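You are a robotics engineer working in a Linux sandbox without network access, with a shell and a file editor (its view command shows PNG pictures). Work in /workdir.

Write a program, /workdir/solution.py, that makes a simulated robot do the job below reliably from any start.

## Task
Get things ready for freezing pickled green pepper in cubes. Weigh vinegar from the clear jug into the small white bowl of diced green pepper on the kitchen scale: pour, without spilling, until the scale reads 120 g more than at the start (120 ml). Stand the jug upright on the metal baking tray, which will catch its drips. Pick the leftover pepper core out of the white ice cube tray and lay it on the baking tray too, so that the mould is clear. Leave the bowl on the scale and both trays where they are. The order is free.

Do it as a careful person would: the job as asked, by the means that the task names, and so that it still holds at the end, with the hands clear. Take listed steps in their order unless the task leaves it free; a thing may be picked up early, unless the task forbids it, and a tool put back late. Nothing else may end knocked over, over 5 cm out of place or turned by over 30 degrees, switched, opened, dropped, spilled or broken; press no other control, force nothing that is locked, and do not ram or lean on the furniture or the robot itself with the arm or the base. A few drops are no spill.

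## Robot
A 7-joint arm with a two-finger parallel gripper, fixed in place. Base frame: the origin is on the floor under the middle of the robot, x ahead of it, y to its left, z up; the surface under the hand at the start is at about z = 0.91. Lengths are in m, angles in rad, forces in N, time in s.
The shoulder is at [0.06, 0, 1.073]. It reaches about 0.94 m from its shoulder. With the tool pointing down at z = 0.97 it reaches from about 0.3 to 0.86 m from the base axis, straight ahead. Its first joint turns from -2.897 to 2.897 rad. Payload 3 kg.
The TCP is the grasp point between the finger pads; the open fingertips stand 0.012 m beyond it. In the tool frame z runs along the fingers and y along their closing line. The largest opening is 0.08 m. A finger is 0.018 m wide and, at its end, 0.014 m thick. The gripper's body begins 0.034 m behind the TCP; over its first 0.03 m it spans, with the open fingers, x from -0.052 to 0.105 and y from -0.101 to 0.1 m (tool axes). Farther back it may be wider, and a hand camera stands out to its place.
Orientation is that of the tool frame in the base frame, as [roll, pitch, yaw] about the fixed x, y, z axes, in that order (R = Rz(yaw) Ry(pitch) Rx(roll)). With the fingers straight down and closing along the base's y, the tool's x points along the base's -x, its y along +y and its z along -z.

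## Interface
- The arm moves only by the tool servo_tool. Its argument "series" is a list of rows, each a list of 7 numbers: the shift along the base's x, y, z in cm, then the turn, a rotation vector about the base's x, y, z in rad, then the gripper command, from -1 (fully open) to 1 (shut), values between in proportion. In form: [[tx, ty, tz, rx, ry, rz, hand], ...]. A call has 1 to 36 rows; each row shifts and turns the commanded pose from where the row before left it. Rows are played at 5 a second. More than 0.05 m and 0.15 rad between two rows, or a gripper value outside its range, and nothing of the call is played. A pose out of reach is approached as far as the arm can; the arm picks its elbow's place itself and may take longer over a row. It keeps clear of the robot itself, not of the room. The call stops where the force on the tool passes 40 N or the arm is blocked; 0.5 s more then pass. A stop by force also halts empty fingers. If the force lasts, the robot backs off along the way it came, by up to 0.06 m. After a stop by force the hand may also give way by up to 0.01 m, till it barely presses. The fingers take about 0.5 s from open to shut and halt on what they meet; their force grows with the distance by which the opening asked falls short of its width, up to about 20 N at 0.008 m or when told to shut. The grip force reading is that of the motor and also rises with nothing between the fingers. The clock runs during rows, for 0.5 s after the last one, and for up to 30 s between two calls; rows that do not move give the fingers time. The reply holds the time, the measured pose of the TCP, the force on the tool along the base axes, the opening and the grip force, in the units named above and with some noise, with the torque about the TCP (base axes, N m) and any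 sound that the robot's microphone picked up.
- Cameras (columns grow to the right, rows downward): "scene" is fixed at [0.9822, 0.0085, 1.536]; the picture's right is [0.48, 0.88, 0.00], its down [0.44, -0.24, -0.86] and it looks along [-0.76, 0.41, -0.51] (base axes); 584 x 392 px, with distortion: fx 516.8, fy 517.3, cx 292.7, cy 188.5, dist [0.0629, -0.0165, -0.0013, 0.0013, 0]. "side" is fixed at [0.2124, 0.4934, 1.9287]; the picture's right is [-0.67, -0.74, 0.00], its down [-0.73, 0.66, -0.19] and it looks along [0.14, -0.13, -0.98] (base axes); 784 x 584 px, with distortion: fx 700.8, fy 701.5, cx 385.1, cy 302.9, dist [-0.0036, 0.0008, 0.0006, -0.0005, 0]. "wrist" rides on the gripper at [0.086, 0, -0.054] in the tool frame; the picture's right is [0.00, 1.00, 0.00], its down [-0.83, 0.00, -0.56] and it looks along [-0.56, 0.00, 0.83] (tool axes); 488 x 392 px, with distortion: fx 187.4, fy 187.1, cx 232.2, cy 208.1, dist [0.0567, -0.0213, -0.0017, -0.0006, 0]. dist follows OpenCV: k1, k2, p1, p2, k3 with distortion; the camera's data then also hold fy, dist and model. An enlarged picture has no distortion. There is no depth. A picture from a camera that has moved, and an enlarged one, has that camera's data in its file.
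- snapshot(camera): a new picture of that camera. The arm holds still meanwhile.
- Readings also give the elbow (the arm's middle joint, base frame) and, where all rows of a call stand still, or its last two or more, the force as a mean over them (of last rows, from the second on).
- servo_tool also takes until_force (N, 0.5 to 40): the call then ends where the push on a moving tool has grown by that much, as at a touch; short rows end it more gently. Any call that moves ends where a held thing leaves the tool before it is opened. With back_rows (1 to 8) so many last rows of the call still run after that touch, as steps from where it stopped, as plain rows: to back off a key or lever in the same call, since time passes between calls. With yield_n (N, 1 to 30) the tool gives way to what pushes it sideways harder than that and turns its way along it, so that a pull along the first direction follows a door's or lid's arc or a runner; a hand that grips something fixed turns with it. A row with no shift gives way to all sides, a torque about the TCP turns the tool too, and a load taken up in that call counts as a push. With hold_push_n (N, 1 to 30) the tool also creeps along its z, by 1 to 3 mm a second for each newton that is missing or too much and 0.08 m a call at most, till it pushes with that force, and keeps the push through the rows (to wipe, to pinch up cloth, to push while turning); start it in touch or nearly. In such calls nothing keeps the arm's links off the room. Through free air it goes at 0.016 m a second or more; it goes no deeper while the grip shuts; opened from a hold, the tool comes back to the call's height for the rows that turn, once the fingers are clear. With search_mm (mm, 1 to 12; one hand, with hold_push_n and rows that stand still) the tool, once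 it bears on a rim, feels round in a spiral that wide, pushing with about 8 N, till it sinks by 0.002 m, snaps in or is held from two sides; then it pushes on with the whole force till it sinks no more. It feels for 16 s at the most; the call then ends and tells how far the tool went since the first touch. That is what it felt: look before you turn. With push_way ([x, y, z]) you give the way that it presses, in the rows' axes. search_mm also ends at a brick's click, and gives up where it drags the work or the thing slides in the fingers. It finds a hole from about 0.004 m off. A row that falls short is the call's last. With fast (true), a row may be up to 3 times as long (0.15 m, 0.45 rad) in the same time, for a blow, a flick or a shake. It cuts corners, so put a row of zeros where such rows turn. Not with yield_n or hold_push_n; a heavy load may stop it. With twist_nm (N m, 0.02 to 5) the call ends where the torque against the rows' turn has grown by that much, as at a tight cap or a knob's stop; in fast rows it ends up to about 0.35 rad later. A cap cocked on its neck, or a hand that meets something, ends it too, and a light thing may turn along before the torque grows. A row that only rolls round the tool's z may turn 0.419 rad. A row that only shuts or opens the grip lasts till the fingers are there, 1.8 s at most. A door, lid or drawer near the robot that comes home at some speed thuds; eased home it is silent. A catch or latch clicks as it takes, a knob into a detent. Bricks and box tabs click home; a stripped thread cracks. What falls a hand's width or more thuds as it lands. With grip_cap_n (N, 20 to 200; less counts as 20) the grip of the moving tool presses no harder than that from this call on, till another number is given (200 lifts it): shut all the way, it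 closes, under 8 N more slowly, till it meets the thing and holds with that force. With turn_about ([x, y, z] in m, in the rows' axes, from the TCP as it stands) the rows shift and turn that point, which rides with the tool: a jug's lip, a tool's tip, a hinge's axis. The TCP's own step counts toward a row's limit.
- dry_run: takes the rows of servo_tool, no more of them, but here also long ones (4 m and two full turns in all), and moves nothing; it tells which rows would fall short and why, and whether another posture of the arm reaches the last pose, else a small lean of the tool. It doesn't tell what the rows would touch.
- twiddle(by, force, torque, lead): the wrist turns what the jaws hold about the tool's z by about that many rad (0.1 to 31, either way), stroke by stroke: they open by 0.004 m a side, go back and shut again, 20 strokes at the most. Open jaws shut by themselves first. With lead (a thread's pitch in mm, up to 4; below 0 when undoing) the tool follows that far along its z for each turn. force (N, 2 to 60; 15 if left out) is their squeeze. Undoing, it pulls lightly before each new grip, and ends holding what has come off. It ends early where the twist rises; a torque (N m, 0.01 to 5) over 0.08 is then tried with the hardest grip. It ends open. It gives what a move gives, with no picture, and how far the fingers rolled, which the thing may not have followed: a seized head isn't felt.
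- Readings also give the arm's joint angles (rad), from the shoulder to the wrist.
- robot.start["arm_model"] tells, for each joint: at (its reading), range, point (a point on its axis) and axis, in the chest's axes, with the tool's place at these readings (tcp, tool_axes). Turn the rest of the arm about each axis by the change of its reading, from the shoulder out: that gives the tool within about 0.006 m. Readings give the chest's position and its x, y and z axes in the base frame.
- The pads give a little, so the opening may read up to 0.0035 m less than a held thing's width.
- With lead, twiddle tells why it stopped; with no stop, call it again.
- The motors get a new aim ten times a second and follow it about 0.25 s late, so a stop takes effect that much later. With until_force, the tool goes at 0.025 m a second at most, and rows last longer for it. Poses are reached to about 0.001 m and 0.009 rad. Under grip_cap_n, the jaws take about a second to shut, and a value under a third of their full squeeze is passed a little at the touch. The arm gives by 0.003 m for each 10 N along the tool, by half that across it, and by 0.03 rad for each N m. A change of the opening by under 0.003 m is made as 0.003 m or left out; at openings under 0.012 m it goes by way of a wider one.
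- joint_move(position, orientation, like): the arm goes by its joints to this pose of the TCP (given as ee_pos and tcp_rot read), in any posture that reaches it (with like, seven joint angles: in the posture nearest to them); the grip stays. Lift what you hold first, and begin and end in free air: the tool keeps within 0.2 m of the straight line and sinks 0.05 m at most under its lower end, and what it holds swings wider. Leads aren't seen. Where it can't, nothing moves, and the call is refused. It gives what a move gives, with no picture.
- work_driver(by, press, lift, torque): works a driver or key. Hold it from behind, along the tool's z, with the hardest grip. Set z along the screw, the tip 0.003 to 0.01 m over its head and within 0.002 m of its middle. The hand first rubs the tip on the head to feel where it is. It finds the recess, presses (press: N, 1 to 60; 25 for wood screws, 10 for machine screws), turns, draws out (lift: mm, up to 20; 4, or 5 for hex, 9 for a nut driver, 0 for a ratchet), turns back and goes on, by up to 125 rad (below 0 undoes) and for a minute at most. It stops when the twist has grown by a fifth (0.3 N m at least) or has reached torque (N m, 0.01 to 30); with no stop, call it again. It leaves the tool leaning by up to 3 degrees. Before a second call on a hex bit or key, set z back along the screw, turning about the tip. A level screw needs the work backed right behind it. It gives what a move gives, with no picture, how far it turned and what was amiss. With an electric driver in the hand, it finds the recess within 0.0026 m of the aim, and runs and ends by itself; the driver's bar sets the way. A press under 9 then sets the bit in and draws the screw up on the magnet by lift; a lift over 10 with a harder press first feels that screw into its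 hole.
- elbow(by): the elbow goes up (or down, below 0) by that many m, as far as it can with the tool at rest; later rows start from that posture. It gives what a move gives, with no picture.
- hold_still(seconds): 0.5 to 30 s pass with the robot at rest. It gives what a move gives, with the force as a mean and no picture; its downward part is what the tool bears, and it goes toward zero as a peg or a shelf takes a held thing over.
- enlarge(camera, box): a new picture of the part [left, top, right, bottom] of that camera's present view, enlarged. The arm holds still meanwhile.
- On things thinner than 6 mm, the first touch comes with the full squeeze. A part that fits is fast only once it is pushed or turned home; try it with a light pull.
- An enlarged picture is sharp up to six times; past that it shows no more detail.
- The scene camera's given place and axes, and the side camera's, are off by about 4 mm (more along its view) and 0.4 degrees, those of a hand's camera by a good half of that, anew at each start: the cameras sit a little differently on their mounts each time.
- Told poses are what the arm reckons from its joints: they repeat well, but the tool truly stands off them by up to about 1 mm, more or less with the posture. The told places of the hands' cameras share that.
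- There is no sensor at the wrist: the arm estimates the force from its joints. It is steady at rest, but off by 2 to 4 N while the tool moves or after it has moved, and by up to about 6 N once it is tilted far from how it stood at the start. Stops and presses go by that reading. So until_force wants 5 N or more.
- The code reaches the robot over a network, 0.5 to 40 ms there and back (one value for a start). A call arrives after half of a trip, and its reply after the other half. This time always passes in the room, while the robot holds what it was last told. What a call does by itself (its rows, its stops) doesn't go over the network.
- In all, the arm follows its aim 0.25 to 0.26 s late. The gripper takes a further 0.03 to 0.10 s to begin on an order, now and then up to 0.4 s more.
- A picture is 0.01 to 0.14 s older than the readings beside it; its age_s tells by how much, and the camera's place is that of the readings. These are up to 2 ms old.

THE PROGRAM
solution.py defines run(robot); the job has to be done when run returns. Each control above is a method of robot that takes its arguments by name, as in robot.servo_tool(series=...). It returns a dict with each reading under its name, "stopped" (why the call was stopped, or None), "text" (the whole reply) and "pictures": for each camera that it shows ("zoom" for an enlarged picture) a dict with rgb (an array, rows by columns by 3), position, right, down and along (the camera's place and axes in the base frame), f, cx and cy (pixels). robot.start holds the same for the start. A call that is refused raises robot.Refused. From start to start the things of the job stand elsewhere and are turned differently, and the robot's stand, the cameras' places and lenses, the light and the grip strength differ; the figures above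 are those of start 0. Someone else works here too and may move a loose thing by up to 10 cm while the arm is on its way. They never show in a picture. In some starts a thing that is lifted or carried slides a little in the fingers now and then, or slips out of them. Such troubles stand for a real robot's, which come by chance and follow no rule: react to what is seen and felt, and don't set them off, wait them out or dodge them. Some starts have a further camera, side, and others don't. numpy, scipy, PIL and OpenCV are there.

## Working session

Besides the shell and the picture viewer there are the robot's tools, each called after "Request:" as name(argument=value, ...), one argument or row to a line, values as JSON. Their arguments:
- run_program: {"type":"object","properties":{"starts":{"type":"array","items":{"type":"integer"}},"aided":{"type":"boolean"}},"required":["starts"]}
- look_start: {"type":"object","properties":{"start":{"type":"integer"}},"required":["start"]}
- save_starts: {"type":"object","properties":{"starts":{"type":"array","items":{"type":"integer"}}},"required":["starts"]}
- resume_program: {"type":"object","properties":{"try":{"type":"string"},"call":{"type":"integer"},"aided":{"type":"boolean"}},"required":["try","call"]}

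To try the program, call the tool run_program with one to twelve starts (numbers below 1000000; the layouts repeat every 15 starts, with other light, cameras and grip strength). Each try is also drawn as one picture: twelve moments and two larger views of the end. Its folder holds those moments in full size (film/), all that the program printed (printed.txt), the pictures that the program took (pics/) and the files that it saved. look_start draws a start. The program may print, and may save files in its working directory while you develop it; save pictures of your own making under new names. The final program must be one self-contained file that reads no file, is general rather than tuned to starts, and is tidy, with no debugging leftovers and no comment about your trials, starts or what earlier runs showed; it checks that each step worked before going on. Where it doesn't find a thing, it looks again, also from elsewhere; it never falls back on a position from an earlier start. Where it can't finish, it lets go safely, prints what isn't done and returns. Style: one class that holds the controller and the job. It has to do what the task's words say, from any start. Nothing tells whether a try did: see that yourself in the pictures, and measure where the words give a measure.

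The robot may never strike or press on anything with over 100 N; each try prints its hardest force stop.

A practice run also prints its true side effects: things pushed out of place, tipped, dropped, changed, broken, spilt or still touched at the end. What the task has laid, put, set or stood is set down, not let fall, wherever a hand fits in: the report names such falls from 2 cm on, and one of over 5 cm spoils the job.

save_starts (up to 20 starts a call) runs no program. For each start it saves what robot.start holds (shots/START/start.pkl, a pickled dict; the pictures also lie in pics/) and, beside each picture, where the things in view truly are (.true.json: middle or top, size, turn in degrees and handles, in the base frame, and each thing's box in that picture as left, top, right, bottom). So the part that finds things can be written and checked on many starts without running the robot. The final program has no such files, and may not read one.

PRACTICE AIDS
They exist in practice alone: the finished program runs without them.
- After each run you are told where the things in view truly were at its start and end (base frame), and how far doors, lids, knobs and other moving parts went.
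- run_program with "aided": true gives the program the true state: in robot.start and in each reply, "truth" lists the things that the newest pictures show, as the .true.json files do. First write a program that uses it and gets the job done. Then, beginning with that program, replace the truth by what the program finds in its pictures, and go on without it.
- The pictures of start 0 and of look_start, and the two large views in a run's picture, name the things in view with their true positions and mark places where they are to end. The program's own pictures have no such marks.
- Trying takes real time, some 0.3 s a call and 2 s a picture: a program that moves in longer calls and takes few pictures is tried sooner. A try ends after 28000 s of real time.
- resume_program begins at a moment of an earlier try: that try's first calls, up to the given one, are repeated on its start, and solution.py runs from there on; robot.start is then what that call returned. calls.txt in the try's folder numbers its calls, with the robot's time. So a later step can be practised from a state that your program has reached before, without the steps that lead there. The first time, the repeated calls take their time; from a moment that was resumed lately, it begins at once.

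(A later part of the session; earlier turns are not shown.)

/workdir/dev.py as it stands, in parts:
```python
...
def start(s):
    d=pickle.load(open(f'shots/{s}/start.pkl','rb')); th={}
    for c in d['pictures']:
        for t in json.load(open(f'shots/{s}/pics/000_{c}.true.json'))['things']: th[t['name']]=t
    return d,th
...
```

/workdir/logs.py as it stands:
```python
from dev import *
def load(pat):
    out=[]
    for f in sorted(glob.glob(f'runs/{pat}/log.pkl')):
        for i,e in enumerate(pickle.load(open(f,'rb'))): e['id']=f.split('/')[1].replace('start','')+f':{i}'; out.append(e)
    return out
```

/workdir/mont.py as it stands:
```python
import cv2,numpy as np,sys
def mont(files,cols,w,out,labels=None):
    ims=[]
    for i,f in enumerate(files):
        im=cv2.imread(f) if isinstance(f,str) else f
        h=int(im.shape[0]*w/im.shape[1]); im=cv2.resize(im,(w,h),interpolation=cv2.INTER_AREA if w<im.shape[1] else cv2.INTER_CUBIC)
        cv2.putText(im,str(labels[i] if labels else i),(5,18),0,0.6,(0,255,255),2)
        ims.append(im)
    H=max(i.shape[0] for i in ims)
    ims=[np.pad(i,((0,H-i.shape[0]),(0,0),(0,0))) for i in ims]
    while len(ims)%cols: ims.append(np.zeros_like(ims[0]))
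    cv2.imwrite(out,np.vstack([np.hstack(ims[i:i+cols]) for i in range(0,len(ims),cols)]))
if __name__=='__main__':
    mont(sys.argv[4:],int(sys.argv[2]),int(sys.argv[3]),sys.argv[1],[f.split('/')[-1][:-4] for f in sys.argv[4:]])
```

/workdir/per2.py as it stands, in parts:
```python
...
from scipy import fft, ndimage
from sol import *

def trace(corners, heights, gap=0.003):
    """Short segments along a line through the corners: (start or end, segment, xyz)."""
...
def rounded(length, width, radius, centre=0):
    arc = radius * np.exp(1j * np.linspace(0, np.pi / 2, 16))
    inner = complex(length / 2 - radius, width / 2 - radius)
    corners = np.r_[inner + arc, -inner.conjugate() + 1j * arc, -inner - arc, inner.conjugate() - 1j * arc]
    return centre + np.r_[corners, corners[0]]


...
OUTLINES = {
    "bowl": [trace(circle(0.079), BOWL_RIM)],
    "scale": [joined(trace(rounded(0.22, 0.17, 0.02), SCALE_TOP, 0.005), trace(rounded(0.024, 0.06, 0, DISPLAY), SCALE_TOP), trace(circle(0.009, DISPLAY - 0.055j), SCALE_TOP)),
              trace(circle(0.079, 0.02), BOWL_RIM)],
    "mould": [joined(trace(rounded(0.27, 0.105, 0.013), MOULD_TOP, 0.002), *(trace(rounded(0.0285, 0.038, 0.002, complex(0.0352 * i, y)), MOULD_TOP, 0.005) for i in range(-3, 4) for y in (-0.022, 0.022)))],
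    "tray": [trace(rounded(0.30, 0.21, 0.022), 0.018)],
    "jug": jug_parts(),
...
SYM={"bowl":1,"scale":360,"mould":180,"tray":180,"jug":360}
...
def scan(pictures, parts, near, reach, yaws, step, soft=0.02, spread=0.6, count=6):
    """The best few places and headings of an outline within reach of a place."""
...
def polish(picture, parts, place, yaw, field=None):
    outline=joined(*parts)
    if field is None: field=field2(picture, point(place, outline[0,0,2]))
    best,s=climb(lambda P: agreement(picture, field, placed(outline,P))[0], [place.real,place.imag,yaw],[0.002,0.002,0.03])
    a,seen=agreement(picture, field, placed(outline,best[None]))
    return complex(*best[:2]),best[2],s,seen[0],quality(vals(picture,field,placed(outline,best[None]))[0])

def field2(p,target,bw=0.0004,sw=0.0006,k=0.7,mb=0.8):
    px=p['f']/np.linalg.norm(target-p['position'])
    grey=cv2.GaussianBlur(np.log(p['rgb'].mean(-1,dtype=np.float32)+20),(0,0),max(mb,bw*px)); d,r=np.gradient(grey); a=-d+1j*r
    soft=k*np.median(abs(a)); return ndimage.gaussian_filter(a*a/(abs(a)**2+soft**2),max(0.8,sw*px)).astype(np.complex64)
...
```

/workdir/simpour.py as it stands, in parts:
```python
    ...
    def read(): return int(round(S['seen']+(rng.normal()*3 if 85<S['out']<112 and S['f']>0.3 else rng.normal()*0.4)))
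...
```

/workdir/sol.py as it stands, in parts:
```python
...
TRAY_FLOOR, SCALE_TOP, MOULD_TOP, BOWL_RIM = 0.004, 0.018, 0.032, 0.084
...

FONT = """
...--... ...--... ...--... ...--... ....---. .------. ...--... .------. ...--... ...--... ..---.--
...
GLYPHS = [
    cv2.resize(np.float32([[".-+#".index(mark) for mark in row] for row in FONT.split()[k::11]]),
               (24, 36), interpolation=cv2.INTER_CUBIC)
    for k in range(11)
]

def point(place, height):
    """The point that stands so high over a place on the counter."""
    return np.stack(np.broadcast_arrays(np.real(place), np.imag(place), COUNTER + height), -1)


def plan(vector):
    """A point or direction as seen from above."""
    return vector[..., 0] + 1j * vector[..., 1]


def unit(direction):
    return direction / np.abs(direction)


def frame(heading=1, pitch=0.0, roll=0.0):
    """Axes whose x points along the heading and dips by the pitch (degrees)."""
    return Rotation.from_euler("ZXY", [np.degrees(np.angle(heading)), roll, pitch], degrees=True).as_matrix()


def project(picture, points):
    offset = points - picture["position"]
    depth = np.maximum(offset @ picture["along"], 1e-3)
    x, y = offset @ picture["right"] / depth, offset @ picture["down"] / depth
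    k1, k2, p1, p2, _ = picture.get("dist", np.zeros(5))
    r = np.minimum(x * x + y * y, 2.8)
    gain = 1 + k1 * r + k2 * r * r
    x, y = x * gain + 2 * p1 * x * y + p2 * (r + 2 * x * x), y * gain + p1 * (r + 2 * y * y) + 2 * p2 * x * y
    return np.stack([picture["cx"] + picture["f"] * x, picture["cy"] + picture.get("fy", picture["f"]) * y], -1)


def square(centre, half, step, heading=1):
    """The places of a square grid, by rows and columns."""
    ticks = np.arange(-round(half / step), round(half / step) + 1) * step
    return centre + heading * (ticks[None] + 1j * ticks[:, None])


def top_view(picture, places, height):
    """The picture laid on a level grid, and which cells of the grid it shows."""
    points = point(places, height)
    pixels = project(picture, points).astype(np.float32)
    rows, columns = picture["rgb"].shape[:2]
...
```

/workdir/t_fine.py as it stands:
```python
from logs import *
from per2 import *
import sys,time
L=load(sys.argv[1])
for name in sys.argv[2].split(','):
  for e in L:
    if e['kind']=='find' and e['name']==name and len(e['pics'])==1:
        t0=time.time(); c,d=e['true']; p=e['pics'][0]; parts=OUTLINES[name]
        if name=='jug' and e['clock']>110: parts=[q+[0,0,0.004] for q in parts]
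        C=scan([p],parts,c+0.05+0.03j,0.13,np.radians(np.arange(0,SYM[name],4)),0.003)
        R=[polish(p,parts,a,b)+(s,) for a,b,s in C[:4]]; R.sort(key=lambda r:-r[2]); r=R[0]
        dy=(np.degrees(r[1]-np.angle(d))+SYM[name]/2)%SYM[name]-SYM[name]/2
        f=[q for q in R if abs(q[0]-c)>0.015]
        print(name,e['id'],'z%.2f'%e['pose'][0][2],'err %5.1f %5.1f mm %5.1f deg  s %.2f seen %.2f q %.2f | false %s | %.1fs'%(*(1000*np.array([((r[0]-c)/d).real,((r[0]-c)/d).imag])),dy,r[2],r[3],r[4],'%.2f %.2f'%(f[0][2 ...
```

View /workdir/v/m.png

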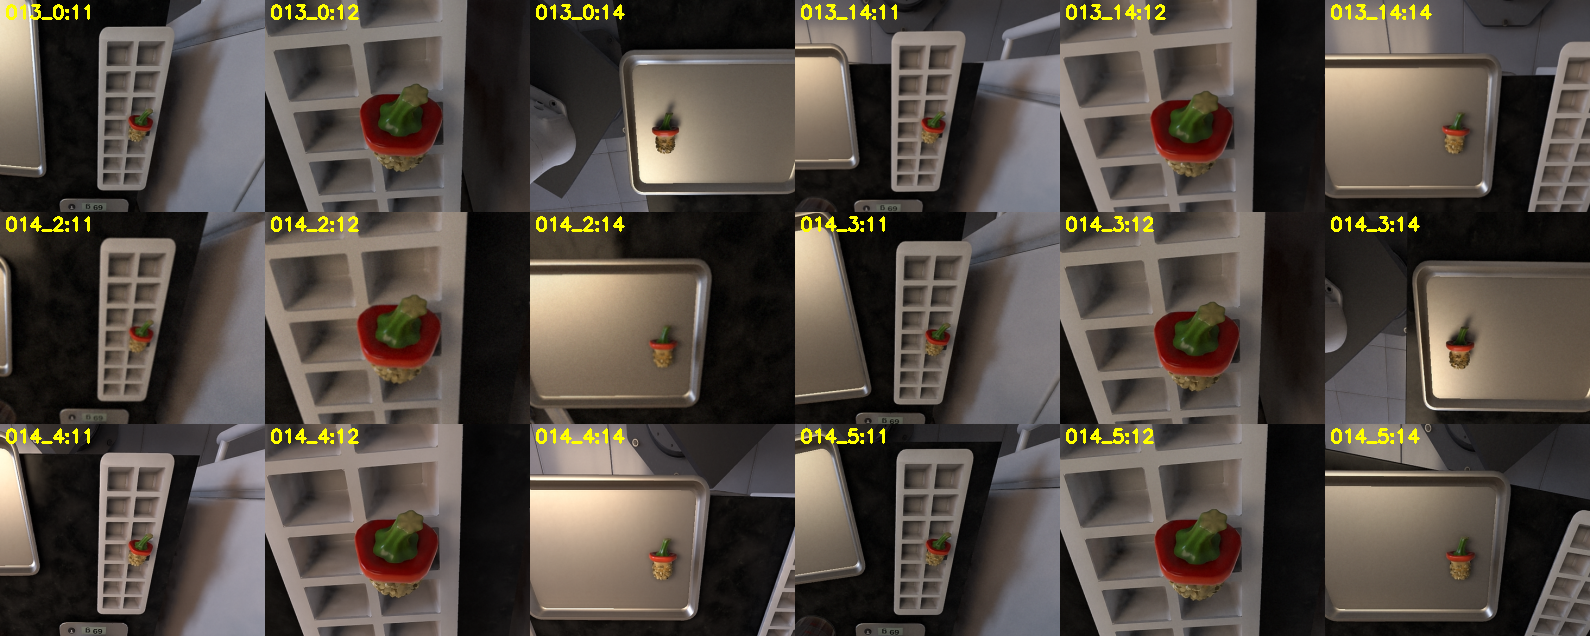

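```bash
cd /workdir; python3 - <<'E'
s=open('per2.py').read()
s=s.replace('"tray": [trace(rounded(0.30, 0.21, 0.022), 0.018)],','"tray": [trace(rounded(0.298, 0.208, 0.022), 0.018), trace(rounded(0.265, 0.175, 0.012), TRAY_FLOOR, 0.006)],')
open('per2.py','w').write(s)
E
python3 t_fine.py '01[34]_start[0247]' tray | grep -v "z1.00" | cut -c1-120
cat > t_wide.py <<'E'
from dev import *
from per2 import *
import sys,time
T={}
for s in range(60):
    for n,t in start(s)[1].items(): T.setdefault(s%15,{})[n]=t
cx=lambda t: complex(*t['centre'][:2]); hd=lambda t: np.exp(1j*np.radians(t['yaw']))
def true(th,name):
    t=th[{'scale':'small white bowl','mould':'ice cube tray','tray':'baking tray','jug':'measuring jug'}[name]]
    if name=='scale': f=hd(t)*-1j; return cx(t)-0.02*f,f
    if name=='jug': return cx(t)-0.0135*hd(t),-hd(t)
    return cx(t),hd(t)
for s in range(int(sys.argv[2]),int(sys.argv[3])):
    d,_=start(s); p=d['pictures'][sys.argv[1]]; line='%2d'%s; t0=time.time()
    for name in('scale','mould','tray','jug'):
        c,h=true(T[s%15],name); parts=OUTLINES[name]
        C=scan([p],parts,0.25+0j,0.85,np.radians(np.arange(0,SYM[name],6)),0.006,soft=0.03,spread=0.6,count=8)
        f=field2(p,point(c,0)); R=[polish(p,parts,a,b,f) for a,b,_ in C]
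        g=[r for r in R if abs(r[0]-c)<0.025]; b=[r for r in R if abs(r[0]-c)>=0.025]; g=max(g,key=lambda r:r[2]) if g else (0,0,0,0,0); b=max(b,key=lambda r:r[2])
        dy=(np.degrees(g[1]-np.angle(h))+SYM[name]/2)%SYM[name]-SYM[name]/2
        line+=' | %s %.2f %5.2f %4.0f / %.2f %5.2f%s'%(name[0],g[2],g[4],dy,b[2],b[4],'!' if b[2]>g[2] else ' ')
    print(line,'%.1f'%(time.time()-t0),flush=True)
E
(python3 t_wide.py scene 0 15 > /tmp/a.txt &  python3 t_wide.py scene 15 30 > /tmp/b.txt; wait; cat /tmp/a.txt /tmp/b.txt)
```

```text
tray 013_0:7 z1.30 err   3.1   1.0 mm   0.4 deg  s 0.71 seen 0.76 q 0.90 | false 0.35 0.02 | 0.1s
tray 013_0:24 z1.16 err   5.4  -0.5 mm   0.1 deg  s 0.71 seen 0.84 q 0.75 | false 0.53 0.16 | 0.1s
tray 013_0:26 z1.14 err   5.6  -0.7 mm   0.1 deg  s 0.58 seen 1.00 q 0.30 | false 0.31 -0.00 | 0.1s
tray 014_2:7 z1.30 err   0.9  -2.0 mm   0.3 deg  s 0.83 seen 0.93 q 0.80 | false 0.59 0.28 | 0.1s
tray 014_2:23 z1.16 err  -1.6   2.7 mm  -0.1 deg  s 0.87 seen 1.00 q 0.77 | false 0.42 0.09 | 0.1s
tray 014_2:25 z1.14 err   0.1   0.2 mm   0.5 deg  s 0.61 seen 1.00 q 0.29 | false 0.35 0.10 | 0.1s
tray 014_4:7 z1.30 err  -3.2   1.5 mm   0.0 deg  s 0.89 seen 1.00 q 0.82 | false 0.36 0.32 | 0.1s
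tray 014_4:25 z1.16 err  -1.7   4.3 mm  -0.2 deg  s 0.75 seen 1.00 q 0.59 | false 0.38 0.12 | 0.1s
tray 014_4:27 z1.14 err  -0.7   0.0 mm   0.0 deg  s 0.58 seen 1.00 q 0.34 | false 0.40 0.07 | 0.1s
tray 014_7:7 z1.30 err   2.3   3.7 mm  -0.1 deg  s 0.87 seen 1.00 q 0.75 | false 0.39 0.03 | 0.1s
tray 014_7:23 z1.16 err   1.8   8.5 mm  -0.3 deg  s 0.80 seen 1.00 q 0.62 | false 0.38 0.02 | 0.1s
tray 014_7:25 z1.14 err   2.1   0.7 mm   0.8 deg  s 0.57 seen 1.00 q 0.25 | false 0.35 0.06 | 0.1s
 0 | s 0.70  0.50   -1 / 0.55  0.26  | m 0.59  0.38    1 / 0.39 -0.00  | t 0.84  0.71   -0 / 0.48  0.11  | j 0.43  0.15    9 / 0.57  0.30! 0.9
 1 | s 0.73  0.53   -0 / 0.42  0.09  | m 0.69  0.48    0 / 0.48  0.15  | t 0.86  0.74   -1 / 0.44  0.03  | j 0.56  0.29   -2 / 0.51  0.24  0.8
 2 | s 0.69  0.49   -1 / 0.55  0.26  | m 0.74  0.55   -0 / 0.40  0.02  | t 0.91  0.85   -0 / 0.51  0.12  | j 0.63  0.41    1 / 0.66  0.41! 0.8
 3 | s 0.67  0.43    0 / 0.57  0.27  | m 0.74  0.55   -0 / 0.46  0.08  | t 0.90  0.84   -1 / 0.49  0.13  | j 0.67  0.45   -2 / 0.42  0.21  0.8
 4 | s 0.67  0.45   -1 / 0.51  0.19  | m 0.70  0.50   -0 / 0.37 -0.02  | t 0.87  0.78    0 / 0.61  0.27  | j 0.67  0.46    0 / 0.56  0.32  0.8
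 5 | s 0.71  0.47    1 / 0.56  0.26  | m 0.88  0.78    0 / 0.54  0.15  | t 0.91  0.84   -0 / 0.56  0.23  | j 0.70  0.50    2 / 0.47  0.16  0.8
 6 | s 0.73  0.53   -0 / 0.61  0.35  | m 0.73  0.54    0 / 0.42  0.04  | t 0.87  0.78   -1 / 0.48  0.10  | j 0.72  0.59    1 / 0.71  0.56  0.8
 7 | s 0.74  0.59   -0 / 0.60  0.36  | m 0.63  0.41    1 / 0.38  0.03  | t 0.87  0.80   -0 / 0.52  0.14  | j 0.00  0.00   94 / 0.40  0.02! 0.8
 8 | s 0.77  0.61   -0 / 0.64  0.36  | m 0.78  0.63    0 / 0.51  0.18  | t 0.95  0.91    0 / 0.61  0.29  | j 0.68  0.48    2 / 0.49  0.15  0.8
 9 | s 0.68  0.43   -0 / 0.51  0.20  | m 0.68  0.47    0 / 0.37  0.03  | t 0.86  0.75    0 / 0.56  0.20  | j 0.74  0.62    1 / 0.53  0.34  0.8
10 | s 0.65  0.42   -0 / 0.48  0.16  | m 0.70  0.49    0 / 0.51  0.18  | t 0.88  0.80   -0 / 0.61  0.28  | j 0.00  0.00  175 / 0.53  0.25! 0.8
11 | s 0.73  0.52   -0 / 0.40  0.07  | m 0.78  0.60    0 / 0.50  0.13  | t 0.89  0.82    0 / 0.48  0.06  | j 0.73  0.53    0 / 0.50  0.22  0.8
12 | s 0.69  0.47   -1 / 0.51  0.19  | m 0.62  0.37    0 / 0.34 -0.01  | t 0.86  0.75    0 / 0.47  0.09  | j 0.69  0.54   -5 / 0.45  0.07  0.8
13 | s 0.72  0.51   -0 / 0.59  0.33  | m 0.72  0.53    1 / 0.51  0.18  | t 0.87  0.76    0 / 0.47  0.09  | j 0.72  0.54   -2 / 0.47  0.14  0.8
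14 | s 0.69  0.47    0 / 0.45  0.11  | m 0.70  0.48    0 / 0.47  0.11  | t 0.88  0.80    0 / 0.50  0.12  | j 0.00  0.00  100 / 0.54  0.26! 0.8
15 | s 0.67  0.42   -0 / 0.56  0.28  | m 0.74  0.56   -0 / 0.47  0.11  | t 0.86  0.76    0 / 0.49  0.08  | j 0.72  0.54   -1 / 0.45  0.17  0.9
16 | s 0.66  0.42   -1 / 0.52  0.22  | m 0.68  0.48   -0 / 0.32 -0.09  | t 0.91  0.84   -0 / 0.61  0.28  | j 0.00  0.00 -138 / 0.45  0.11! 0.8
17 | s 0.76  0.59    1 / 0.58  0.29  | m 0.90  0.82    0 / 0.54  0.16  | t 0.89  0.80    1 / 0.44  0.12  | j 0.53  0.30  105 / 0.48  0.38  0.8
18 | s 0.66  0.42   -1 / 0.57  0.29  | m 0.70  0.46   -0 / 0.53  0.16  | t 0.81  0.64   -0 / 0.48  0.11  | j 0.00  0.00   43 / 0.54  0.32! 0.8
19 | s 0.74  0.55   -0 / 0.62  0.41  | m 0.64  0.44    1 / 0.37 -0.01  | t 0.87  0.77    0 / 0.53  0.16  | j 0.72  0.53   -2 / 0.46  0.18  0.8
20 | s 0.73  0.53   -0 / 0.54  0.21  | m 0.75  0.56    0 / 0.37 -0.04  | t 0.89  0.82   -0 / 0.61  0.27  | j 0.00  0.00 -110 / 0.48  0.24! 0.8
21 | s 0.81  0.73    0 / 0.55  0.24  | m 0.88  0.79   -0 / 0.63  0.33  | t 0.86  0.77   -1 / 0.46  0.12  | j 0.00  0.00   42 / 0.49  0.23! 0.8
22 | s 0.72  0.52   -0 / 0.57  0.27  | m 0.72  0.54   -0 / 0.48  0.11  | t 0.90  0.84   -0 / 0.50  0.11  | j 0.70  0.56    2 / 0.35  0.13  0.8
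23 | s 0.73  0.53   -0 / 0.58  0.31  | m 0.65  0.42    1 / 0.47  0.15  | t 0.90  0.85    0 / 0.53  0.15  | j 0.00  0.00   32 / 0.59  0.37! 0.8
24 | s 0.70  0.48   -0 / 0.54  0.25  | m 0.86  0.75   -0 / 0.62  0.33  | t 0.92  0.88    0 / 0.53  0.20  | j 0.00  0.00  133 / 0.49  0.19! 0.8
25 | s 0.71  0.52   -0 / 0.30 -0.05  | m 0.68  0.47    0 / 0.48  0.16  | t 0.89  0.81   -0 / 0.62  0.31  | j 0.00  0.00  175 / 0.57  0.36! 0.8
26 | s 0.71  0.48   -1 / 0.37  0.07  | m 0.72  0.52    0 / 0.49  0.14  | t 0.86  0.76    0 / 0.48  0.09  | j 0.59  0.33   -0 / 0.52  0.25  0.8
27 | s 0.71  0.49   -1 / 0.59  0.31  | m 0.56  0.29    0 / 0.49  0.20  | t 0.88  0.80    0 / 0.54  0.22  | j 0.64  0.42   -3 / 0.54  0.27  0.8
28 | s 0.71  0.49   -0 / 0.60  0.31  | m 0.67  0.44    0 / 0.36 -0.00  | t 0.92  0.88    0 / 0.62  0.31  | j 0.00  0.00  -32 / 0.56  0.34! 0.8
29 | s 0.74  0.58   -1 / 0.40  0.07  | m 0.63  0.41   -0 / 0.43  0.12  | t 0.86  0.74    0 / 0.52  0.16  | j 0.00  0.00  100 / 0.51  0.26! 0.8
```

```bash
cd /workdir; cp sol.py sol_v1.py; cp aid.py aid_v1.py; sed -i 's/^from sol import/from sol_v1 import/' per2.py; python3 - <<'E'
old=open('sol_v1.py').read()
font=old[old.index('FONT = """'):old.index('\n\ndef point(')]
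s='''"""Moves the pepper core to the baking tray, weighs vinegar into the bowl and stands the jug on the tray.

Places on the counter are complex numbers x + iy, headings are complex numbers of length 1, and heights
count from the counter. The hand's axes are the tool's turned over: z is up when the fingers point down.
"""
import cv2
import numpy as np
from scipy import fft, ndimage
from scipy.spatial.transform import Rotation

AMOUNT = 120
COUNTER = 0.91
UP = np.array([0.0, 0.0, 1.0])

# Heights of the things, and of the hand on its ways.
TRAY_FLOOR, SCALE_TOP, MOULD_TOP, BOWL_RIM = 0.004, 0.018, 0.032, 0.084
CARRY_CORE, OVER_JUG, CARRY_JUG, TRAVEL, OVERVIEW = 0.068, 0.2, 0.232, 0.28, 0.39
# The display's place on the scale, whose heading points away from the reader.
DISPLAY = -0.085
# Points of the jug, from the middle of its base, with x toward the spout.
HANDLE = np.array([-0.094, 0.0, 0.116])
LIP = np.array([0.073, 0.0, 0.143])
TOE = np.array([0.051, 0.0, 0.0])

# The display's characters, 0 to 9 and g.
'''+font+'''

def point(place, height):
    """The point that stands so high over a place."""
    return np.stack(np.broadcast_arrays(np.real(place), np.imag(place), COUNTER + height), -1)


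def plan(vector):
    """A point or direction as seen from above."""
    return vector[..., 0] + 1j * vector[..., 1]


def unit(direction):
    return direction / np.abs(direction)


def spin(degrees):
    return np.exp(1j * np.radians(degrees))


def frame(heading=1, pitch=0.0, roll=0.0):
    """Axes whose x points along the heading and dips by the pitch (degrees)."""
    return Rotation.from_euler("ZXY", [np.angle(heading, deg=True), roll, pitch], degrees=True).as_matrix()


def square(centre, half, step, heading=1):
    """The places of a square grid, by rows and columns."""
    ticks = np.arange(-round(half / step), round(half / step) + 1) * step
    return centre + heading * (ticks[None] + 1j * ticks[:, None])


def combinations(*choices):
    return np.stack(np.meshgrid(*choices, indexing="ij"), -1).reshape(-1, len(choices))


def circle(radius, centre=0):
    return centre + radius * spin(np.linspace(-180, 180, 121))


def rounded(length, width, radius, centre=0):
    arc = radius * spin(np.linspace(0, 90, 16))
    corner = complex(length / 2 - radius, width / 2 - radius)
    line = np.r_[corner + arc, -corner.conjugate() + 1j * arc, -corner - arc, corner.conjugate() - 1j * arc]
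    return centre + np.r_[line, line[0]]


def trace(lines, height, gap=0.003):
    """Level lines cut into short segments: an array of (start or end, segment, xyz)."""
    segments = []
    for line in lines:
        run = np.r_[0, np.cumsum(np.abs(np.diff(line)))]
        even = np.interp(np.linspace(0, run[-1], int(run[-1] / gap) + 2), run, line)
        segments.append([even[:-1], even[1:]])
    return point(np.hstack(segments), height - COUNTER)


# Each thing's edges, level by level; the turn (degrees) after which it looks the same; the least fit that counts.
JUG_RIM = trace([circle(0.0586 + 0.0125 * np.exp(-(np.linspace(-180, 180, 121) / 19) ** 2))], 0.144)
JUG_HANDLE = trace([np.array([-0.062, -0.096, -0.096, -0.062]) + 0.0112j * np.array([1, 1, -1, -1])], 0.127, 0.0015)
CELLS = [rounded(0.0285, 0.038, 0.002, complex(0.0352 * k, y)) for k in range(-3, 4) for y in (-0.022, 0.022)]
SHAPES = {
    "jug": ([JUG_RIM, JUG_HANDLE], 360, 0.33),
    "bowl": ([trace([circle(0.079)], BOWL_RIM)], 1, 0.4),
    "scale": ([trace([rounded(0.22, 0.17, 0.02)], SCALE_TOP, 0.005),
               trace([rounded(0.024, 0.06, 0, DISPLAY), circle(0.009, DISPLAY - 0.055j)], SCALE_TOP),
               trace([circle(0.079, 0.02)], BOWL_RIM)], 360, 0.45),
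    "mould": ([trace([rounded(0.27, 0.105, 0.013)], MOULD_TOP, 0.002), trace(CELLS, MOULD_TOP, 0.005)], 180, 0.4),
    "tray": ([trace([rounded(0.298, 0.208, 0.022)], 0.018),
              trace([rounded(0.265, 0.175, 0.012)], TRAY_FLOOR, 0.006)], 180, 0.5),
}


def project(picture, points):
    offset = points - picture["position"]
    depth = np.maximum(offset @ picture["along"], 1e-3)
    x, y = offset @ picture["right"] / depth, offset @ picture["down"] / depth
    k1, k2, p1, p2, _ = picture.get("dist", np.zeros(5))
    r = np.minimum(x * x + y * y, 2.8)
    gain = 1 + k1 * r + k2 * r * r
    x, y = x * gain + 2 * p1 * x * y + p2 * (r + 2 * x * x), y * gain + p1 * (r + 2 * y * y) + 2 * p2 * x * y
    return np.stack([picture["cx"] + picture["f"] * x, picture["cy"] + picture.get("fy", picture["f"]) * y], -1)


def pixels_per_metre(picture, target):
    return picture["f"] / np.linalg.norm(target - picture["position"])


def top_view(picture, places, height):
    """The picture laid on a level grid of places, and which of them it shows."""
    points = point(places, height)
    pixels = project(picture, points).astype(np.float32)
    seen = (pixels > 1).all(-1) & (pixels < np.subtract(picture["rgb"].shape[1::-1], 2)).all(-1)
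    cell = abs(places[0, 1] - places[0, 0]) * pixels_per_metre(picture, points.mean((0, 1)))
    smooth = cv2.GaussianBlur(picture["rgb"].astype(np.float32), (0, 0), max(0.3, 0.4 * cell))
    return cv2.remap(smooth, pixels, None, cv2.INTER_LINEAR, borderMode=cv2.BORDER_REPLICATE), seen


def is_red(rgb):
    return rgb[..., 0] > 2 * rgb[..., 1:].max(-1) + 8


def is_green(rgb):
    return (rgb[..., 1] > 1.1 * rgb[..., 0] + 3) & (rgb[..., 1] > 1.4 * rgb[..., 2] + 3)


def edge_field(rgb, blur, spread, faint=None):
    """The direction of the edge at each pixel as a doubled angle, fading out below a faint contrast."""
    down, right = np.gradient(cv2.GaussianBlur(np.log(rgb.mean(-1, dtype=np.float32) + 20), (0, 0), blur))
    along = 1j * right - down
    faint = faint or 0.7 * np.median(np.abs(along)) + 1e-5
    return ndimage.gaussian_filter(along ** 2 / (np.abs(along) ** 2 + faint ** 2), spread)


def edge_gauge(picture, target, tolerance):
    """A function that rates segments near a target: 1 on an edge of the picture, 0 where they are out of view."""
    scale = pixels_per_metre(picture, target)
    field = edge_field(picture["rgb"], max(0.8, 0.0004 * scale), max(0.8, tolerance * scale))

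    def rate(segments):
        start, end = np.moveaxis(plan(project(picture, segments)), -2, 0)
        middle = (start + end) / 2
        edges = ndimage.map_coordinates(field, [middle.imag, middle.real], order=1)
        return (edges * unit(end - start + 1e-9).conj() ** 2).real

    return rate


def overall_fit(ratings):
    """One figure for a whole outline, in which its weaker half counts most."""
    seen = ratings[ratings != 0]
    if len(seen) < 0.55 * len(ratings):
        return 0.0
    weaker = np.sort(ndimage.uniform_filter1d(seen, 9))[:len(seen) // 2]
    return (seen.mean() + weaker.mean()) / 2 * np.sqrt(len(seen) / len(ratings))


def climb(rate, outline_at, start, steps):
    """Improves the figures that place an outline, in ever finer steps."""
    best, moves = np.array(start, float), combinations(*[(0, -step, step) for step in steps])
    for fraction in (1, 0.5, 0.25):
        for _ in range(8):
            choice = rate(outline_at(best + fraction * moves)).mean(-1).argmax()
            best = best + fraction * moves[choice]
            if choice == 0:
                break
    return best


def scan(pictures, parts, near, reach, headings):
    """Rough (x, y, yaw) of the best matches of an outline around a place, by correlating top views."""
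    step = 0.003 if reach < 0.2 else 0.005
    margin = int(max(np.abs(plan(part)).max() for part in parts) / step) + 2
    places = square(near, reach + margin * step, step)
    size, inner = (fft.next_fast_len(len(places)),) * 2, (slice(margin, -margin),) * 2
    spectra = []
    for part in parts:
        views = [top_view(picture, places, part[0, 0, 2]) for picture in pictures]
        spectra.append(fft.fft2(sum(edge_field(view, 0.7, 0.6, 0.025) * seen for view, seen in views), size))
    maps = []
    for heading in headings:
        total = 0
        for part, spectrum in zip(parts, spectra):
            start, end = plan(part) * heading / step
            pattern = np.zeros(size, np.complex64)
            cells = np.round([start.imag, start.real]).astype(int)
            np.add.at(pattern, tuple(cells), unit(end - start) ** 2)
            total = total + spectrum * fft.fft2(pattern).conj()
        maps.append(fft.ifft2(total).real[inner])
    maps, found = np.array(maps), []
    best = maps.max(0)
    peaks = np.argwhere(best == ndimage.maximum_filter(best, 7))
    for row, column in peaks[np.argsort(-best[tuple(peaks.T)])[:8]]:
        place = places[inner][row, column]
        by_heading = maps[:, max(row - 1, 0):row + 2, max(column - 1, 0):column + 2].max((1, 2))
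        tops = np.flatnonzero(by_heading == ndimage.maximum_filter1d(by_heading, 5, mode="wrap"))
        found += [(place.real, place.imag, np.angle(headings[k])) for k in tops[np.argsort(-by_heading[tops])[:2]]]
    return found


class Job:
    """The arm's controller and the steps of the job. A step that fails raises RuntimeError."""

    def __init__(self, robot):
        self.robot = robot
        self.state = robot.start
        self.cameras = dict(robot.start["pictures"])
        self.shoulder = plan(np.array(robot.start["chest position"])) + 0.06
        self.wrist_range = robot.start["arm_model"]["range"][6]
        position, axes = self.pose()
        wrist = self.cameras["wrist"]
        self.mount = {key: wrist[key] @ axes for key in ("right", "down", "along")}
        self.mount["position"] = (wrist["position"] - position) @ axes
        self.opening = 0.08
        self.places, self.headings = {}, {}
        self.held = None
        # How the jug hangs in the hand: its pitch (degrees), and how far its handle is ahead, above and beside.
        self.hold = np.zeros(4)
        self.fresh_hold = np.zeros(4)
        self.goal = self.grams = None
        self.brink = 55.0

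    # Moving the arm

    def pose(self):
        axes = Rotation.from_euler("xyz", self.state["tcp_rot"]).as_matrix() * [1, -1, -1]
        return np.array(self.state["ee_pos"]), axes

    def row(self, shift=(0, 0, 0), turn=(0, 0, 0)):
        return [*(100 * float(x) for x in shift), *(float(x) for x in turn), float(1 - self.opening / 0.04)]

    def steps(self, shift, turn, speed, turn_speed):
        count = int(5 * max(np.linalg.norm(shift) / speed, np.linalg.norm(turn) / turn_speed)) + 1
        return [self.row(shift / count, turn / count)] * count

    def play(self, rows, **options):
        for first in range(0, len(rows), 36):
            self.state = self.robot.servo_tool(series=rows[first:first + 36], **options)
            if self.state["stopped"] and "until_force" in options:
                return
            if self.state["stopped"]:
                raise RuntimeError(self.state["stopped"])

    def move(self, position=None, axes=None, speed=0.2, turn_speed=0.6, **options):
        """Goes straight to a pose, at no more than so many m and rad a second."""
        start, start_axes = self.pose()
        shift = np.zeros(3) if position is None else position - start
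        turn = np.zeros(3) if axes is None else Rotation.from_matrix(axes @ start_axes.T).as_rotvec()
        if np.linalg.norm(shift) > 0.001 or np.linalg.norm(turn) > 0.01:
            self.play(self.steps(shift, turn, speed, turn_speed), **options)

    def descend(self, place, height):
        """Feels its way down around a thing, and must get all the way."""
        self.move(point(place, height), until_force=10)
        if np.linalg.norm(self.pose()[0] - point(place, height)) > 0.004:
            raise RuntimeError("something is in the fingers' way")

    def set_opening(self, opening, **options):
        self.opening = opening
        self.state = self.robot.servo_tool(series=[self.row()] * 2, **options)

    def wrist_angle(self, place, heading):
        """About where the last joint stands when the upright hand has this place and heading."""
        middle = np.mean(self.wrist_range)
        return middle + np.angle((self.shoulder - place) / heading * np.exp(-1j * middle))

    def swing_angle(self, place, heading):
        """The turn about the vertical that leads to a heading without running the last joint into its stop."""
        start, axes = self.pose()
        bearing = np.angle((place - self.shoulder) / (plan(start) - self.shoulder))
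        rough = self.state["joint angles"][6] - self.wrist_angle(place, heading) + bearing
        return rough + np.angle(heading / plan(axes[:, 0]) * np.exp(-1j * rough))

    def swing(self, position, heading, speed=0.2):
        self.play(self.steps(position - self.pose()[0], UP * self.swing_angle(plan(position), heading), speed, 0.7))

    def drawn_in(self, place):
        """The nearest place that the upright hand reaches with ease."""
        return self.shoulder + unit(place - self.shoulder) * np.clip(abs(place - self.shoulder), 0.3, 0.68)

    def sheltered(self, place):
        """The nearest place where the hand can turn without reaching past the scale, to where walls may be."""
        local = (self.drawn_in(place) - self.places["scale"]) / self.headings["scale"]
        return self.places["scale"] + self.headings["scale"] * complex(min(local.real, -0.02), min(local.imag, 0))

    def rise(self):
        """Brings the empty hand up to travelling height, fingers down."""
        position, axes = self.pose()
        if position[2] < COUNTER + OVER_JUG - 0.02:
            self.move(point(plan(position), OVER_JUG - 0.01))
        if position[2] < COUNTER + TRAVEL - 0.005 or axes[2, 2] < 0.999:
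            self.move(point(self.drawn_in(plan(position)), TRAVEL), frame(plan(axes[:, 0])))

    def travel(self, place, heading, height):
        """Takes the empty hand over the top of everything to above a place."""
        self.rise()
        level = max(height, TRAVEL)
        if abs(self.swing_angle(place, heading)) > 0.2:
            self.move(point(self.sheltered(plan(self.pose()[0])), level))
            self.swing(point(self.sheltered(place), level), heading)
        self.move(point(self.drawn_in(place), level), frame(heading))
        self.move(point(place, height), frame(heading))

    def has_room(self, place, heading):
        """Whether the upright hand, working low at this place, stays off its joint stops, the wall and the bottle."""
        low, high = self.wrist_range
        corners = place + heading * np.array([-0.052 - 0.1j, -0.052 + 0.1j, 0.11 - 0.1j, 0.11 + 0.1j])
        bottle = (self.places.get("bottle", place + 1) - place) / heading
        return (low + 0.25 < self.wrist_angle(place, heading) < high - 0.25
                and ((corners - self.places["scale"]) / self.headings["scale"]).real.max() < 0.135
                and np.hypot(max(abs(bottle.real - 0.034) - 0.086, 0), max(abs(bottle.imag) - 0.1, 0)) > 0.042)

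    def reaches(self, place, heading, *heights):
        """Whether the upright hand gets to each of these heights over a place."""
        shifts = np.diff([self.pose()[0], *(point(place, height) for height in heights)], axis=0)
        rows = [self.row(shifts[0], UP * self.swing_angle(place, heading)), *map(self.row, shifts[1:])]
        return self.robot.dry_run(series=rows)["text"].startswith("every row is in reach")

    # Looking

    def snapshot(self, camera):
        return self.robot.snapshot(camera=camera)["pictures"][camera]

    def enlarge(self, camera, points):
        """An enlarged picture that spans the points, or the whole view if they lie outside it."""
        view = dict(self.cameras[camera])
        if camera == "wrist":
            position, axes = self.pose()
            view.update({key: axes @ vector for key, vector in self.mount.items()})
            view["position"] += position
        pixels = np.clip(project(view, points).reshape(-1, 2), 0, view["rgb"].shape[1::-1])
        low, high = pixels.min(0), pixels.max(0)
        if (high - low).min() < 12:
            return self.snapshot(camera)
        return self.robot.enlarge(camera=camera, box=[int(x) for x in (*low, *high)])["pictures"]["zoom"]

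    def close_up(self, camera, place, height, radius):
        return self.enlarge(camera, point(circle(radius, place), height))

    def lies_on(self, name, place, length, width):
        local = (place - self.places[name]) / self.headings[name]
        return abs(local.real) < length / 2 and abs(local.imag) < width / 2

    def floor_at(self, place):
        if self.lies_on("mould", place, 0.27, 0.105):
            return MOULD_TOP
        return TRAY_FLOOR if self.lies_on("tray", place, 0.3, 0.21) else 0.0

    def matches(self, name, pictures, near, reach, heading=None):
        """The (fit, place, heading) at which a thing's outline may lie, the best first."""
        parts, period, _ = SHAPES[name]
        if name == "jug":
            parts = [part + UP * min(self.floor_at(near), TRAY_FLOOR) for part in parts]
        outline = np.hstack(parts)
        headings = spin(np.arange(0, period, 5)) if heading is None else heading * spin(np.arange(-10, 11, 5))

        def outline_at(poses):
            x, y, yaw = poses.T[..., None, None]
            return point(x + 1j * y + plan(outline) * np.exp(1j * yaw), outline[..., 2])

        target = point(near, outline[0, 0, 2])
        gauges = [[edge_gauge(picture, target, tolerance) for tolerance in (0.002, 0.0006)] for picture in pictures]
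        found = []
        for start in scan(pictures, parts, near, reach, headings):
            fits = []
            for rough, fine in gauges:
                pose = climb(rough, outline_at, start, (0.003, 0.003, 0.04))
                pose = climb(fine, outline_at, pose, (0.001, 0.001, 0.015))
                fits.append(overall_fit(fine(outline_at(pose[None]))[0]))
            place = complex(*pose[:2])
            if name != "jug" or abs(place - self.places["scale"]) > 0.1:
                found.append((np.mean(fits), place, np.exp(1j * pose[2])))
        return sorted(found, key=lambda match: -match[0])

    def accept(self, name, matches):
        """Notes the best match as the thing's place, if it fits well enough."""
        fit, place, heading = max(matches, key=lambda match: match[0], default=(0, 0, 0))
        if fit > SHAPES[name][2]:
            self.places[name], self.headings[name] = place, heading
        return fit > SHAPES[name][2]

    def update(self, name, camera="wrist", reach=0.12, heading=None):
        """Looks for a thing around the place where it was last seen; tells whether it is there."""
        outline, place = np.hstack(SHAPES[name][0]), self.places[name]
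        picture = self.close_up(camera, place, outline[0, 0, 2], np.abs(plan(outline)).max() + 0.7 * reach)
        return self.accept(name, self.matches(name, [picture], place, reach, heading))

    def find_again(self, name):
        """Finds a thing anew without moving the arm, with whichever camera shows it."""
        if not any(self.update(name, camera) for camera in self.camera_order()):
            raise RuntimeError(f"no camera shows the {name}")

    def camera_order(self):
        return sorted(self.cameras, key=lambda camera: camera != "wrist")

    def hover(self, place, height=TRAVEL):
        """Holds the open hand so that its camera looks down at a place from the robot's side."""
        self.opening = 0.08
        self.travel(self.sheltered(place), -self.headings["scale"], height)

    def middle(self):
        return (2 * self.places["tray"] + self.places["mould"] + self.places["scale"]) / 4

    def lookouts(self):
        """Takes the hand to one high place over the counter after another."""
        for offset in (-0.03 - 0.04j, 0.12 - 0.14j, 0.1 + 0.1j, -0.08 - 0.2j, -0.1 + 0.1j):
            self.hover(self.middle() + offset * self.headings["scale"], OVERVIEW)
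            yield

    def locate(self, name):
        """Finds a thing from right above it: where it was last seen, or else where other views suggest."""
        def leads():
            if name in self.places:
                yield self.places[name]
            for _ in self.lookouts():
                pictures = [self.snapshot("scene"), self.snapshot("wrist")]
                yield from (place for _, place, _ in self.matches(name, pictures, self.middle(), 0.45)[:4])

        tried = []
        for place in leads():
            if sum(abs(place - earlier) < 0.05 for earlier in tried) < 2:
                self.hover(place - 0.03 * len(tried) % 2 * self.headings["scale"], TRAVEL + 0.06 * (name != "jug"))
                tried.append(place)
                self.places[name] = place
                if self.update(name):
                    return
        raise RuntimeError(f"the {name} is not to be seen")

    def find_bottle(self):
        """Notes where the tall red bottle stands, which the hand has to keep away from."""
        places, votes = square(self.middle(), 0.6, 0.006), 0
        for picture in (self.snapshot("scene"), self.snapshot("wrist")):
            for height in np.arange(0.01, 0.18, 0.02):
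                view, seen = top_view(picture, places, height)
                votes = votes + 1.0 * (is_red(view) & seen)
        votes = ndimage.gaussian_filter(votes, 2)
        if votes.max() > 4:
            self.places["bottle"] = places.flat[votes.argmax()]

    def find_core(self, picture, near, reach):
        """The place and axis of a red collar that has a green stem by it, or None."""
        height = self.floor_at(near) + 0.018
        for _ in range(2):
            places = square(near, reach, 0.001)
            view, seen = top_view(picture, places, height)
            red = cv2.morphologyEx(np.uint8(is_red(view) & seen), cv2.MORPH_CLOSE, np.ones((5, 5)))
            green, collars = places[is_green(view) & seen], []
            for contour in cv2.findContours(red, cv2.RETR_EXTERNAL, cv2.CHAIN_APPROX_NONE)[0]:
                hull = cv2.moments(cv2.convexHull(contour))
                if 150 < hull["m00"] < 2600:
                    place = places[0, 0] + 0.001 * complex(hull["m10"], hull["m01"]) / hull["m00"]
                    across = np.sqrt(complex(hull["mu20"] - hull["mu02"], 2 * hull["mu11"]) + 1e-9)
                    collars.append((np.sum(np.abs(green - place) < 0.04), place, 1j * unit(across)))
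            stem, near, axis = max(collars, key=lambda collar: collar[0], default=(0, 0, 0))
            if stem < 25:
                return None
            height, reach = self.floor_at(near) + 0.018, 0.06
        return near, axis

    def locate_core(self):
        """Finds the core from right above it, and returns its place and axis."""
        def leads():
            yield self.places.get("core", self.places["mould"])
            for _ in self.lookouts():
                for camera in self.camera_order():
                    found = self.find_core(self.snapshot(camera), self.middle(), 0.5)
                    if found:
                        yield found[0]

        for place in leads():
            for _ in range(3):
                self.hover(place + 0.06 * self.headings["scale"])
                found = self.find_core(self.close_up("wrist", place, MOULD_TOP, 0.17), place, 0.2)
                if not found:
                    break
                if abs(found[0] - place) < 0.04:
                    self.places["core"] = found[0]
                    return found
                place = found[0]
        raise RuntimeError("the core is not to be seen")

    def read_digits(self, picture):
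        """The number of grams that the display shows, or None."""
        facing = self.headings["scale"]
        for count, spacing in ((3, 0.0111), (2, 0.012), (1, 0.012)):
            places = square(self.places["scale"] + facing * DISPLAY, 0.052, spacing / 24, -1j * facing)
            ink = -cv2.GaussianBlur(top_view(picture, places, SCALE_TOP)[0].mean(-1)[::-1], (0, 0), 0.8)
            *digits, letter = (cv2.matchTemplate(ink, glyph, cv2.TM_CCOEFF_NORMED) for glyph in GLYPHS)
            letter[:11] = letter[:, :len(letter) // 2] = 0
            row, column = np.unravel_index(letter.argmax(), letter.shape)
            cells = np.array([[fits[row - 11:row - 4, max(left - 3, 0):max(left + 4, 1)].max() for fits in digits]
                              for left in column - 36 - 24 * np.arange(count + 1)])
            if letter.max() > 0.7 and cells[:-1].max(1).min() > 0.75 and cells[-1].max() < 0.6:
                return int(cells[:-1].argmax(1) @ 10 ** np.arange(count))
        return None

    def read_scale(self):
        """The first reading that a camera gives and that agrees with the last one, or None."""
        for camera in self.camera_order():
            display = self.places["scale"] + self.headings["scale"] * DISPLAY
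            grams = self.read_digits(self.close_up(camera, display, SCALE_TOP, 0.05))
            if grams is not None and (self.grams is None or -15 < grams - self.grams < 45):
                return grams
        return None

    def settle(self):
        """Waits till the scale reads the same twice."""
        last = None
        for attempt in range(8):
            self.state = self.robot.hold_still(seconds=0.5)
            grams = self.read_scale()
            if grams is None and attempt % 2:
                self.find_again("scale")
            if grams is not None and last is not None and abs(grams - last) <= attempt // 3:
                self.grams = grams
                return
            last = grams
        raise RuntimeError("the scale gives no steady reading")

    def survey(self):
        """Finds the scale and the trays, first roughly and then from close by."""
        pictures = list(self.cameras.values())
        for bearing in (0, -25, 25, -50, None):
            for name in {"scale", "mould", "tray"} - set(self.places):
                self.accept(name, [match for picture in pictures
                                   for match in self.matches(name, [picture], self.shoulder + 0.2, 0.85)])
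            if len(self.places) == 3:
                break
            if bearing is None:
                raise RuntimeError("the scale or a tray is not to be seen")
            self.move(point(self.shoulder + 0.32 * spin(bearing), OVERVIEW), until_force=10)
            pictures = [self.snapshot(camera) for camera in self.cameras]
        next(self.lookouts())
        for name in [name for name in ("scale", "mould", "tray") if not self.update(name)]:
            self.locate(name)
        self.places["bowl"] = self.places["scale"] + 0.02 * self.headings["scale"]

    # The core

    def tray_spot(self, distance, toward):
        """The place so far from the tray's middle along its length, on the side nearer to another place."""
        middle, along = self.places["tray"], self.headings["tray"]
        return middle + along * np.copysign(distance, ((toward - middle) / along).real)

    def pick_core(self):
        place, axis = self.locate_core()
        heading = axis * np.copysign(1, (axis / -self.headings["scale"]).real)
        height = self.floor_at(place) + 0.018
        self.opening = 0.064
        self.travel(place, heading, height + 0.07)
        found = self.find_core(self.close_up("wrist", place, height, 0.06), place, 0.06)
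        if not found or abs(found[0] - place) > 0.015:
            raise RuntimeError("the core has moved")
        place = self.places["core"] = found[0]
        self.move(point(place, height + 0.04))
        self.descend(place, height)
        # The core is soft: close in small steps, and stop at the first firm touch.
        self.opening = 0.053
        while self.state["gripper_force"] < 5 and self.opening > 0.015:
            self.set_opening(self.opening - 0.0032)
        self.held = "core"
        self.move(point(place, CARRY_CORE), speed=0.05)
        if not self.holds_something():
            raise RuntimeError("the core did not come up")

    def holds_something(self):
        return self.state["width"] > max(self.opening + 0.0008, 0.012) and self.state["gripper_force"] > 2

    def lay_core(self):
        heading = plan(self.pose()[1][:, 0])
        spots = [self.tray_spot(distance, (self.shoulder + self.places["mould"]) / 2) for distance in (0.08, 0.06, 0.04)]
        spot = next((spot for spot in spots if self.reaches(spot, heading, CARRY_CORE, 0.02)), spots[-1])
        self.move(point(spot, CARRY_CORE), speed=0.12)
        self.move(point(spot, TRAY_FLOOR + 0.042), speed=0.08)
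        if not self.holds_something():
            raise RuntimeError("the core slipped out")
        self.places["core"] = spot
        self.release_here(TRAY_FLOOR + 0.016)

    def release_here(self, lowest):
        """Lowers the hand till what it holds touches down, and opens it."""
        self.move(point(plan(self.pose()[0]), lowest), speed=0.02, until_force=5)
        self.set_opening(0.064)
        self.held = None
        self.rise()

    def core_is_on_tray(self):
        place, _ = self.locate_core()
        self.update("tray")
        return self.lies_on("tray", place, 0.24, 0.15)

    def clear_mould(self):
        self.find_again("tray")
        self.pick_core()
        self.lay_core()
        if not self.core_is_on_tray():
            raise RuntimeError("the core lies off the tray")

    # The jug

    def handle_pose(self, turn=1):
        """The place and heading of the hand on the jug's handle, were the jug turned by so much."""
        spout = self.headings["jug"] * turn
        return self.places["jug"] + spout * HANDLE[0], spout

    def rim_pose(self, bearing, side, turn=1):
        """The same for a pinch on its rim, at a bearing from the spout."""
        outward = self.headings["jug"] * spin(bearing) * turn
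        return self.places["jug"] + 0.057 * outward, side * outward

    def come_to_jug(self, pose_of, opening, height):
        """Brings the fingers around a part of the jug, after a last look at it from close by."""
        self.opening = opening
        self.travel(*pose_of(), OVER_JUG)
        if not self.update("jug", reach=0.012, heading=self.headings["jug"]):
            raise RuntimeError("the jug has moved")
        place, heading = pose_of()
        self.move(point(place, 0.168), frame(heading))
        self.descend(place, self.floor_at(self.places["jug"]) + height)

    def turn_jug(self):
        """Takes the jug by its rim and turns it till the hand can get at its handle."""
        choices = []
        for bearing, side, angle in combinations(np.r_[-130:-49:20, 50:131:20], (-1, 1), np.arange(-180, 181, 15)):
            path = [self.rim_pose(bearing, 1j * side, turn) for turn in spin(np.linspace(0, angle, 7))]
            handle = self.handle_pose(spin(angle))
            rolls = np.diff([self.wrist_angle(*pose) for pose in path])
            if abs(angle) > 20 and np.abs(rolls).max() < 1 and all(self.has_room(*pose) for pose in (*path, handle)):
                stretch = max(abs(place - self.shoulder) for place, _ in path) + abs(handle[0] - self.shoulder)
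                later_turn = self.wrist_angle(self.staging_place(), self.pouring_heading()) - self.wrist_angle(*handle)
                choices.append((stretch + 0.02 * (abs(np.radians(angle)) + abs(later_turn)), bearing, 1j * side, angle))
        for _, bearing, side, angle in sorted(choices, key=lambda choice: choice[0])[:40]:
            if all(self.reaches(*self.rim_pose(bearing, side, turn), OVER_JUG, 0.127) for turn in (1, spin(angle))):
                break
        else:
            raise RuntimeError("the jug stands where the hand cannot take it")
        self.come_to_jug(lambda: self.rim_pose(bearing, side), 0.036, 0.127)
        self.set_opening(0, grip_cap_n=200)
        if self.state["width"] < 0.001:
            raise RuntimeError("the fingers missed the jug's rim")
        position = self.pose()[0]
        self.move(position + 0.012 * UP, speed=0.03)
        axis = point(self.places["jug"], position[2] - COUNTER) - position
        self.play(self.steps(np.zeros(3), UP * np.radians(angle), 1, 0.4), turn_about=axis.tolist())
        self.move(point(plan(self.pose()[0]), position[2] - COUNTER), speed=0.02)
        self.set_opening(0.036)

    def grip_jug(self):
        self.locate("jug")
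        self.find_bottle()
        for turns_left in (2, 1, 0):
            if self.has_room(*self.handle_pose()) and self.reaches(*self.handle_pose(), CARRY_JUG, HANDLE[2]):
                break
            if not turns_left:
                raise RuntimeError("the jug's handle is out of reach")
            self.turn_jug()
            self.locate("jug")
        self.come_to_jug(self.handle_pose, 0.052, HANDLE[2])
        self.set_opening(0, grip_cap_n=20)
        if not 0.017 < self.state["width"] < 0.026:
            raise RuntimeError("the fingers missed the jug's handle")
        self.held, self.hold, self.fresh_hold = "jug", np.zeros(4), None

    def jug_points(self, points, holds, axes):
        """Where points of the held jug are from the TCP, for each of the holds."""
        pitch, ahead, above, beside = np.moveaxis(holds, -1, 0).reshape(4, *holds.shape[:-1], *[1] * (points.ndim - 1))
        x, y, z = np.moveaxis(points - HANDLE, -1, 0)
        cos, sin = np.cos(np.radians(pitch)), np.sin(np.radians(pitch))
        return np.stack([cos * x + sin * z + ahead, y + beside, cos * z - sin * x + above], -1) @ axes.T

    def measure_hold(self, pitch, leeway):
        """Fits the jug's rim in the hand camera's picture, expecting about this pitch; tells whether it showed."""
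        if not self.holds_something():
            raise RuntimeError("the jug slipped out")
        position, axes = self.pose()
        expected = np.r_[pitch, self.hold[1:]]
        extremes = expected + np.outer((-leeway, leeway), (1, 0, 0, 0))
        picture = self.enlarge("wrist", position + self.jug_points(JUG_RIM * [1.25, 1.25, 1], extremes, axes))
        rough, fine = (edge_gauge(picture, position - 0.06 * axes[:, 2], tolerance) for tolerance in (0.0012, 0.0005))

        def rim_at(holds):
            return position + self.jug_points(JUG_RIM, holds, axes)

        slack = np.arange(-0.006, 0.007, 0.003) if self.fresh_hold is None else np.array([-0.002, 0, 0.002])
        holds = expected + combinations(np.arange(-leeway, leeway + 1, 1.5), slack, np.arange(-0.012, 0.007, 0.003), slack)
        ratings = rough(rim_at(holds)).mean(-1)
        seeds = [part[ratings[part].argmax()] for part in np.array_split(np.arange(len(holds)), 5)]
        holds = np.array([climb(fine, rim_at, holds[seed], (0.8, 0.0015, 0.0015, 0.0015)) for seed in seeds])
        fits = [overall_fit(ratings) for ratings in fine(rim_at(holds))]
        if max(fits) > 0.22:
            self.hold = holds[np.argmax(fits)]
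        return max(fits) > 0.22

    def check_hold(self):
        """Follows the jug in the fingers, and calls for a new grip before it slides out."""
        if self.measure_hold(self.hold[0], 9) and self.fresh_hold[2] - self.hold[2] > 0.011:
            raise RuntimeError("the jug is sliding out of the fingers")

    def jug_offset(self, local, axes):
        """From the TCP to a point of the jug. A fresh hold has a known height, which shows the camera's error."""
        error = 0 if self.fresh_hold is None else np.clip(self.fresh_hold[2] + 0.003, -0.006, 0.006)
        return self.jug_points(local, self.hold * [1, 1, 1, 0] - [0, 0, error, 0], axes)

    def pouring_heading(self):
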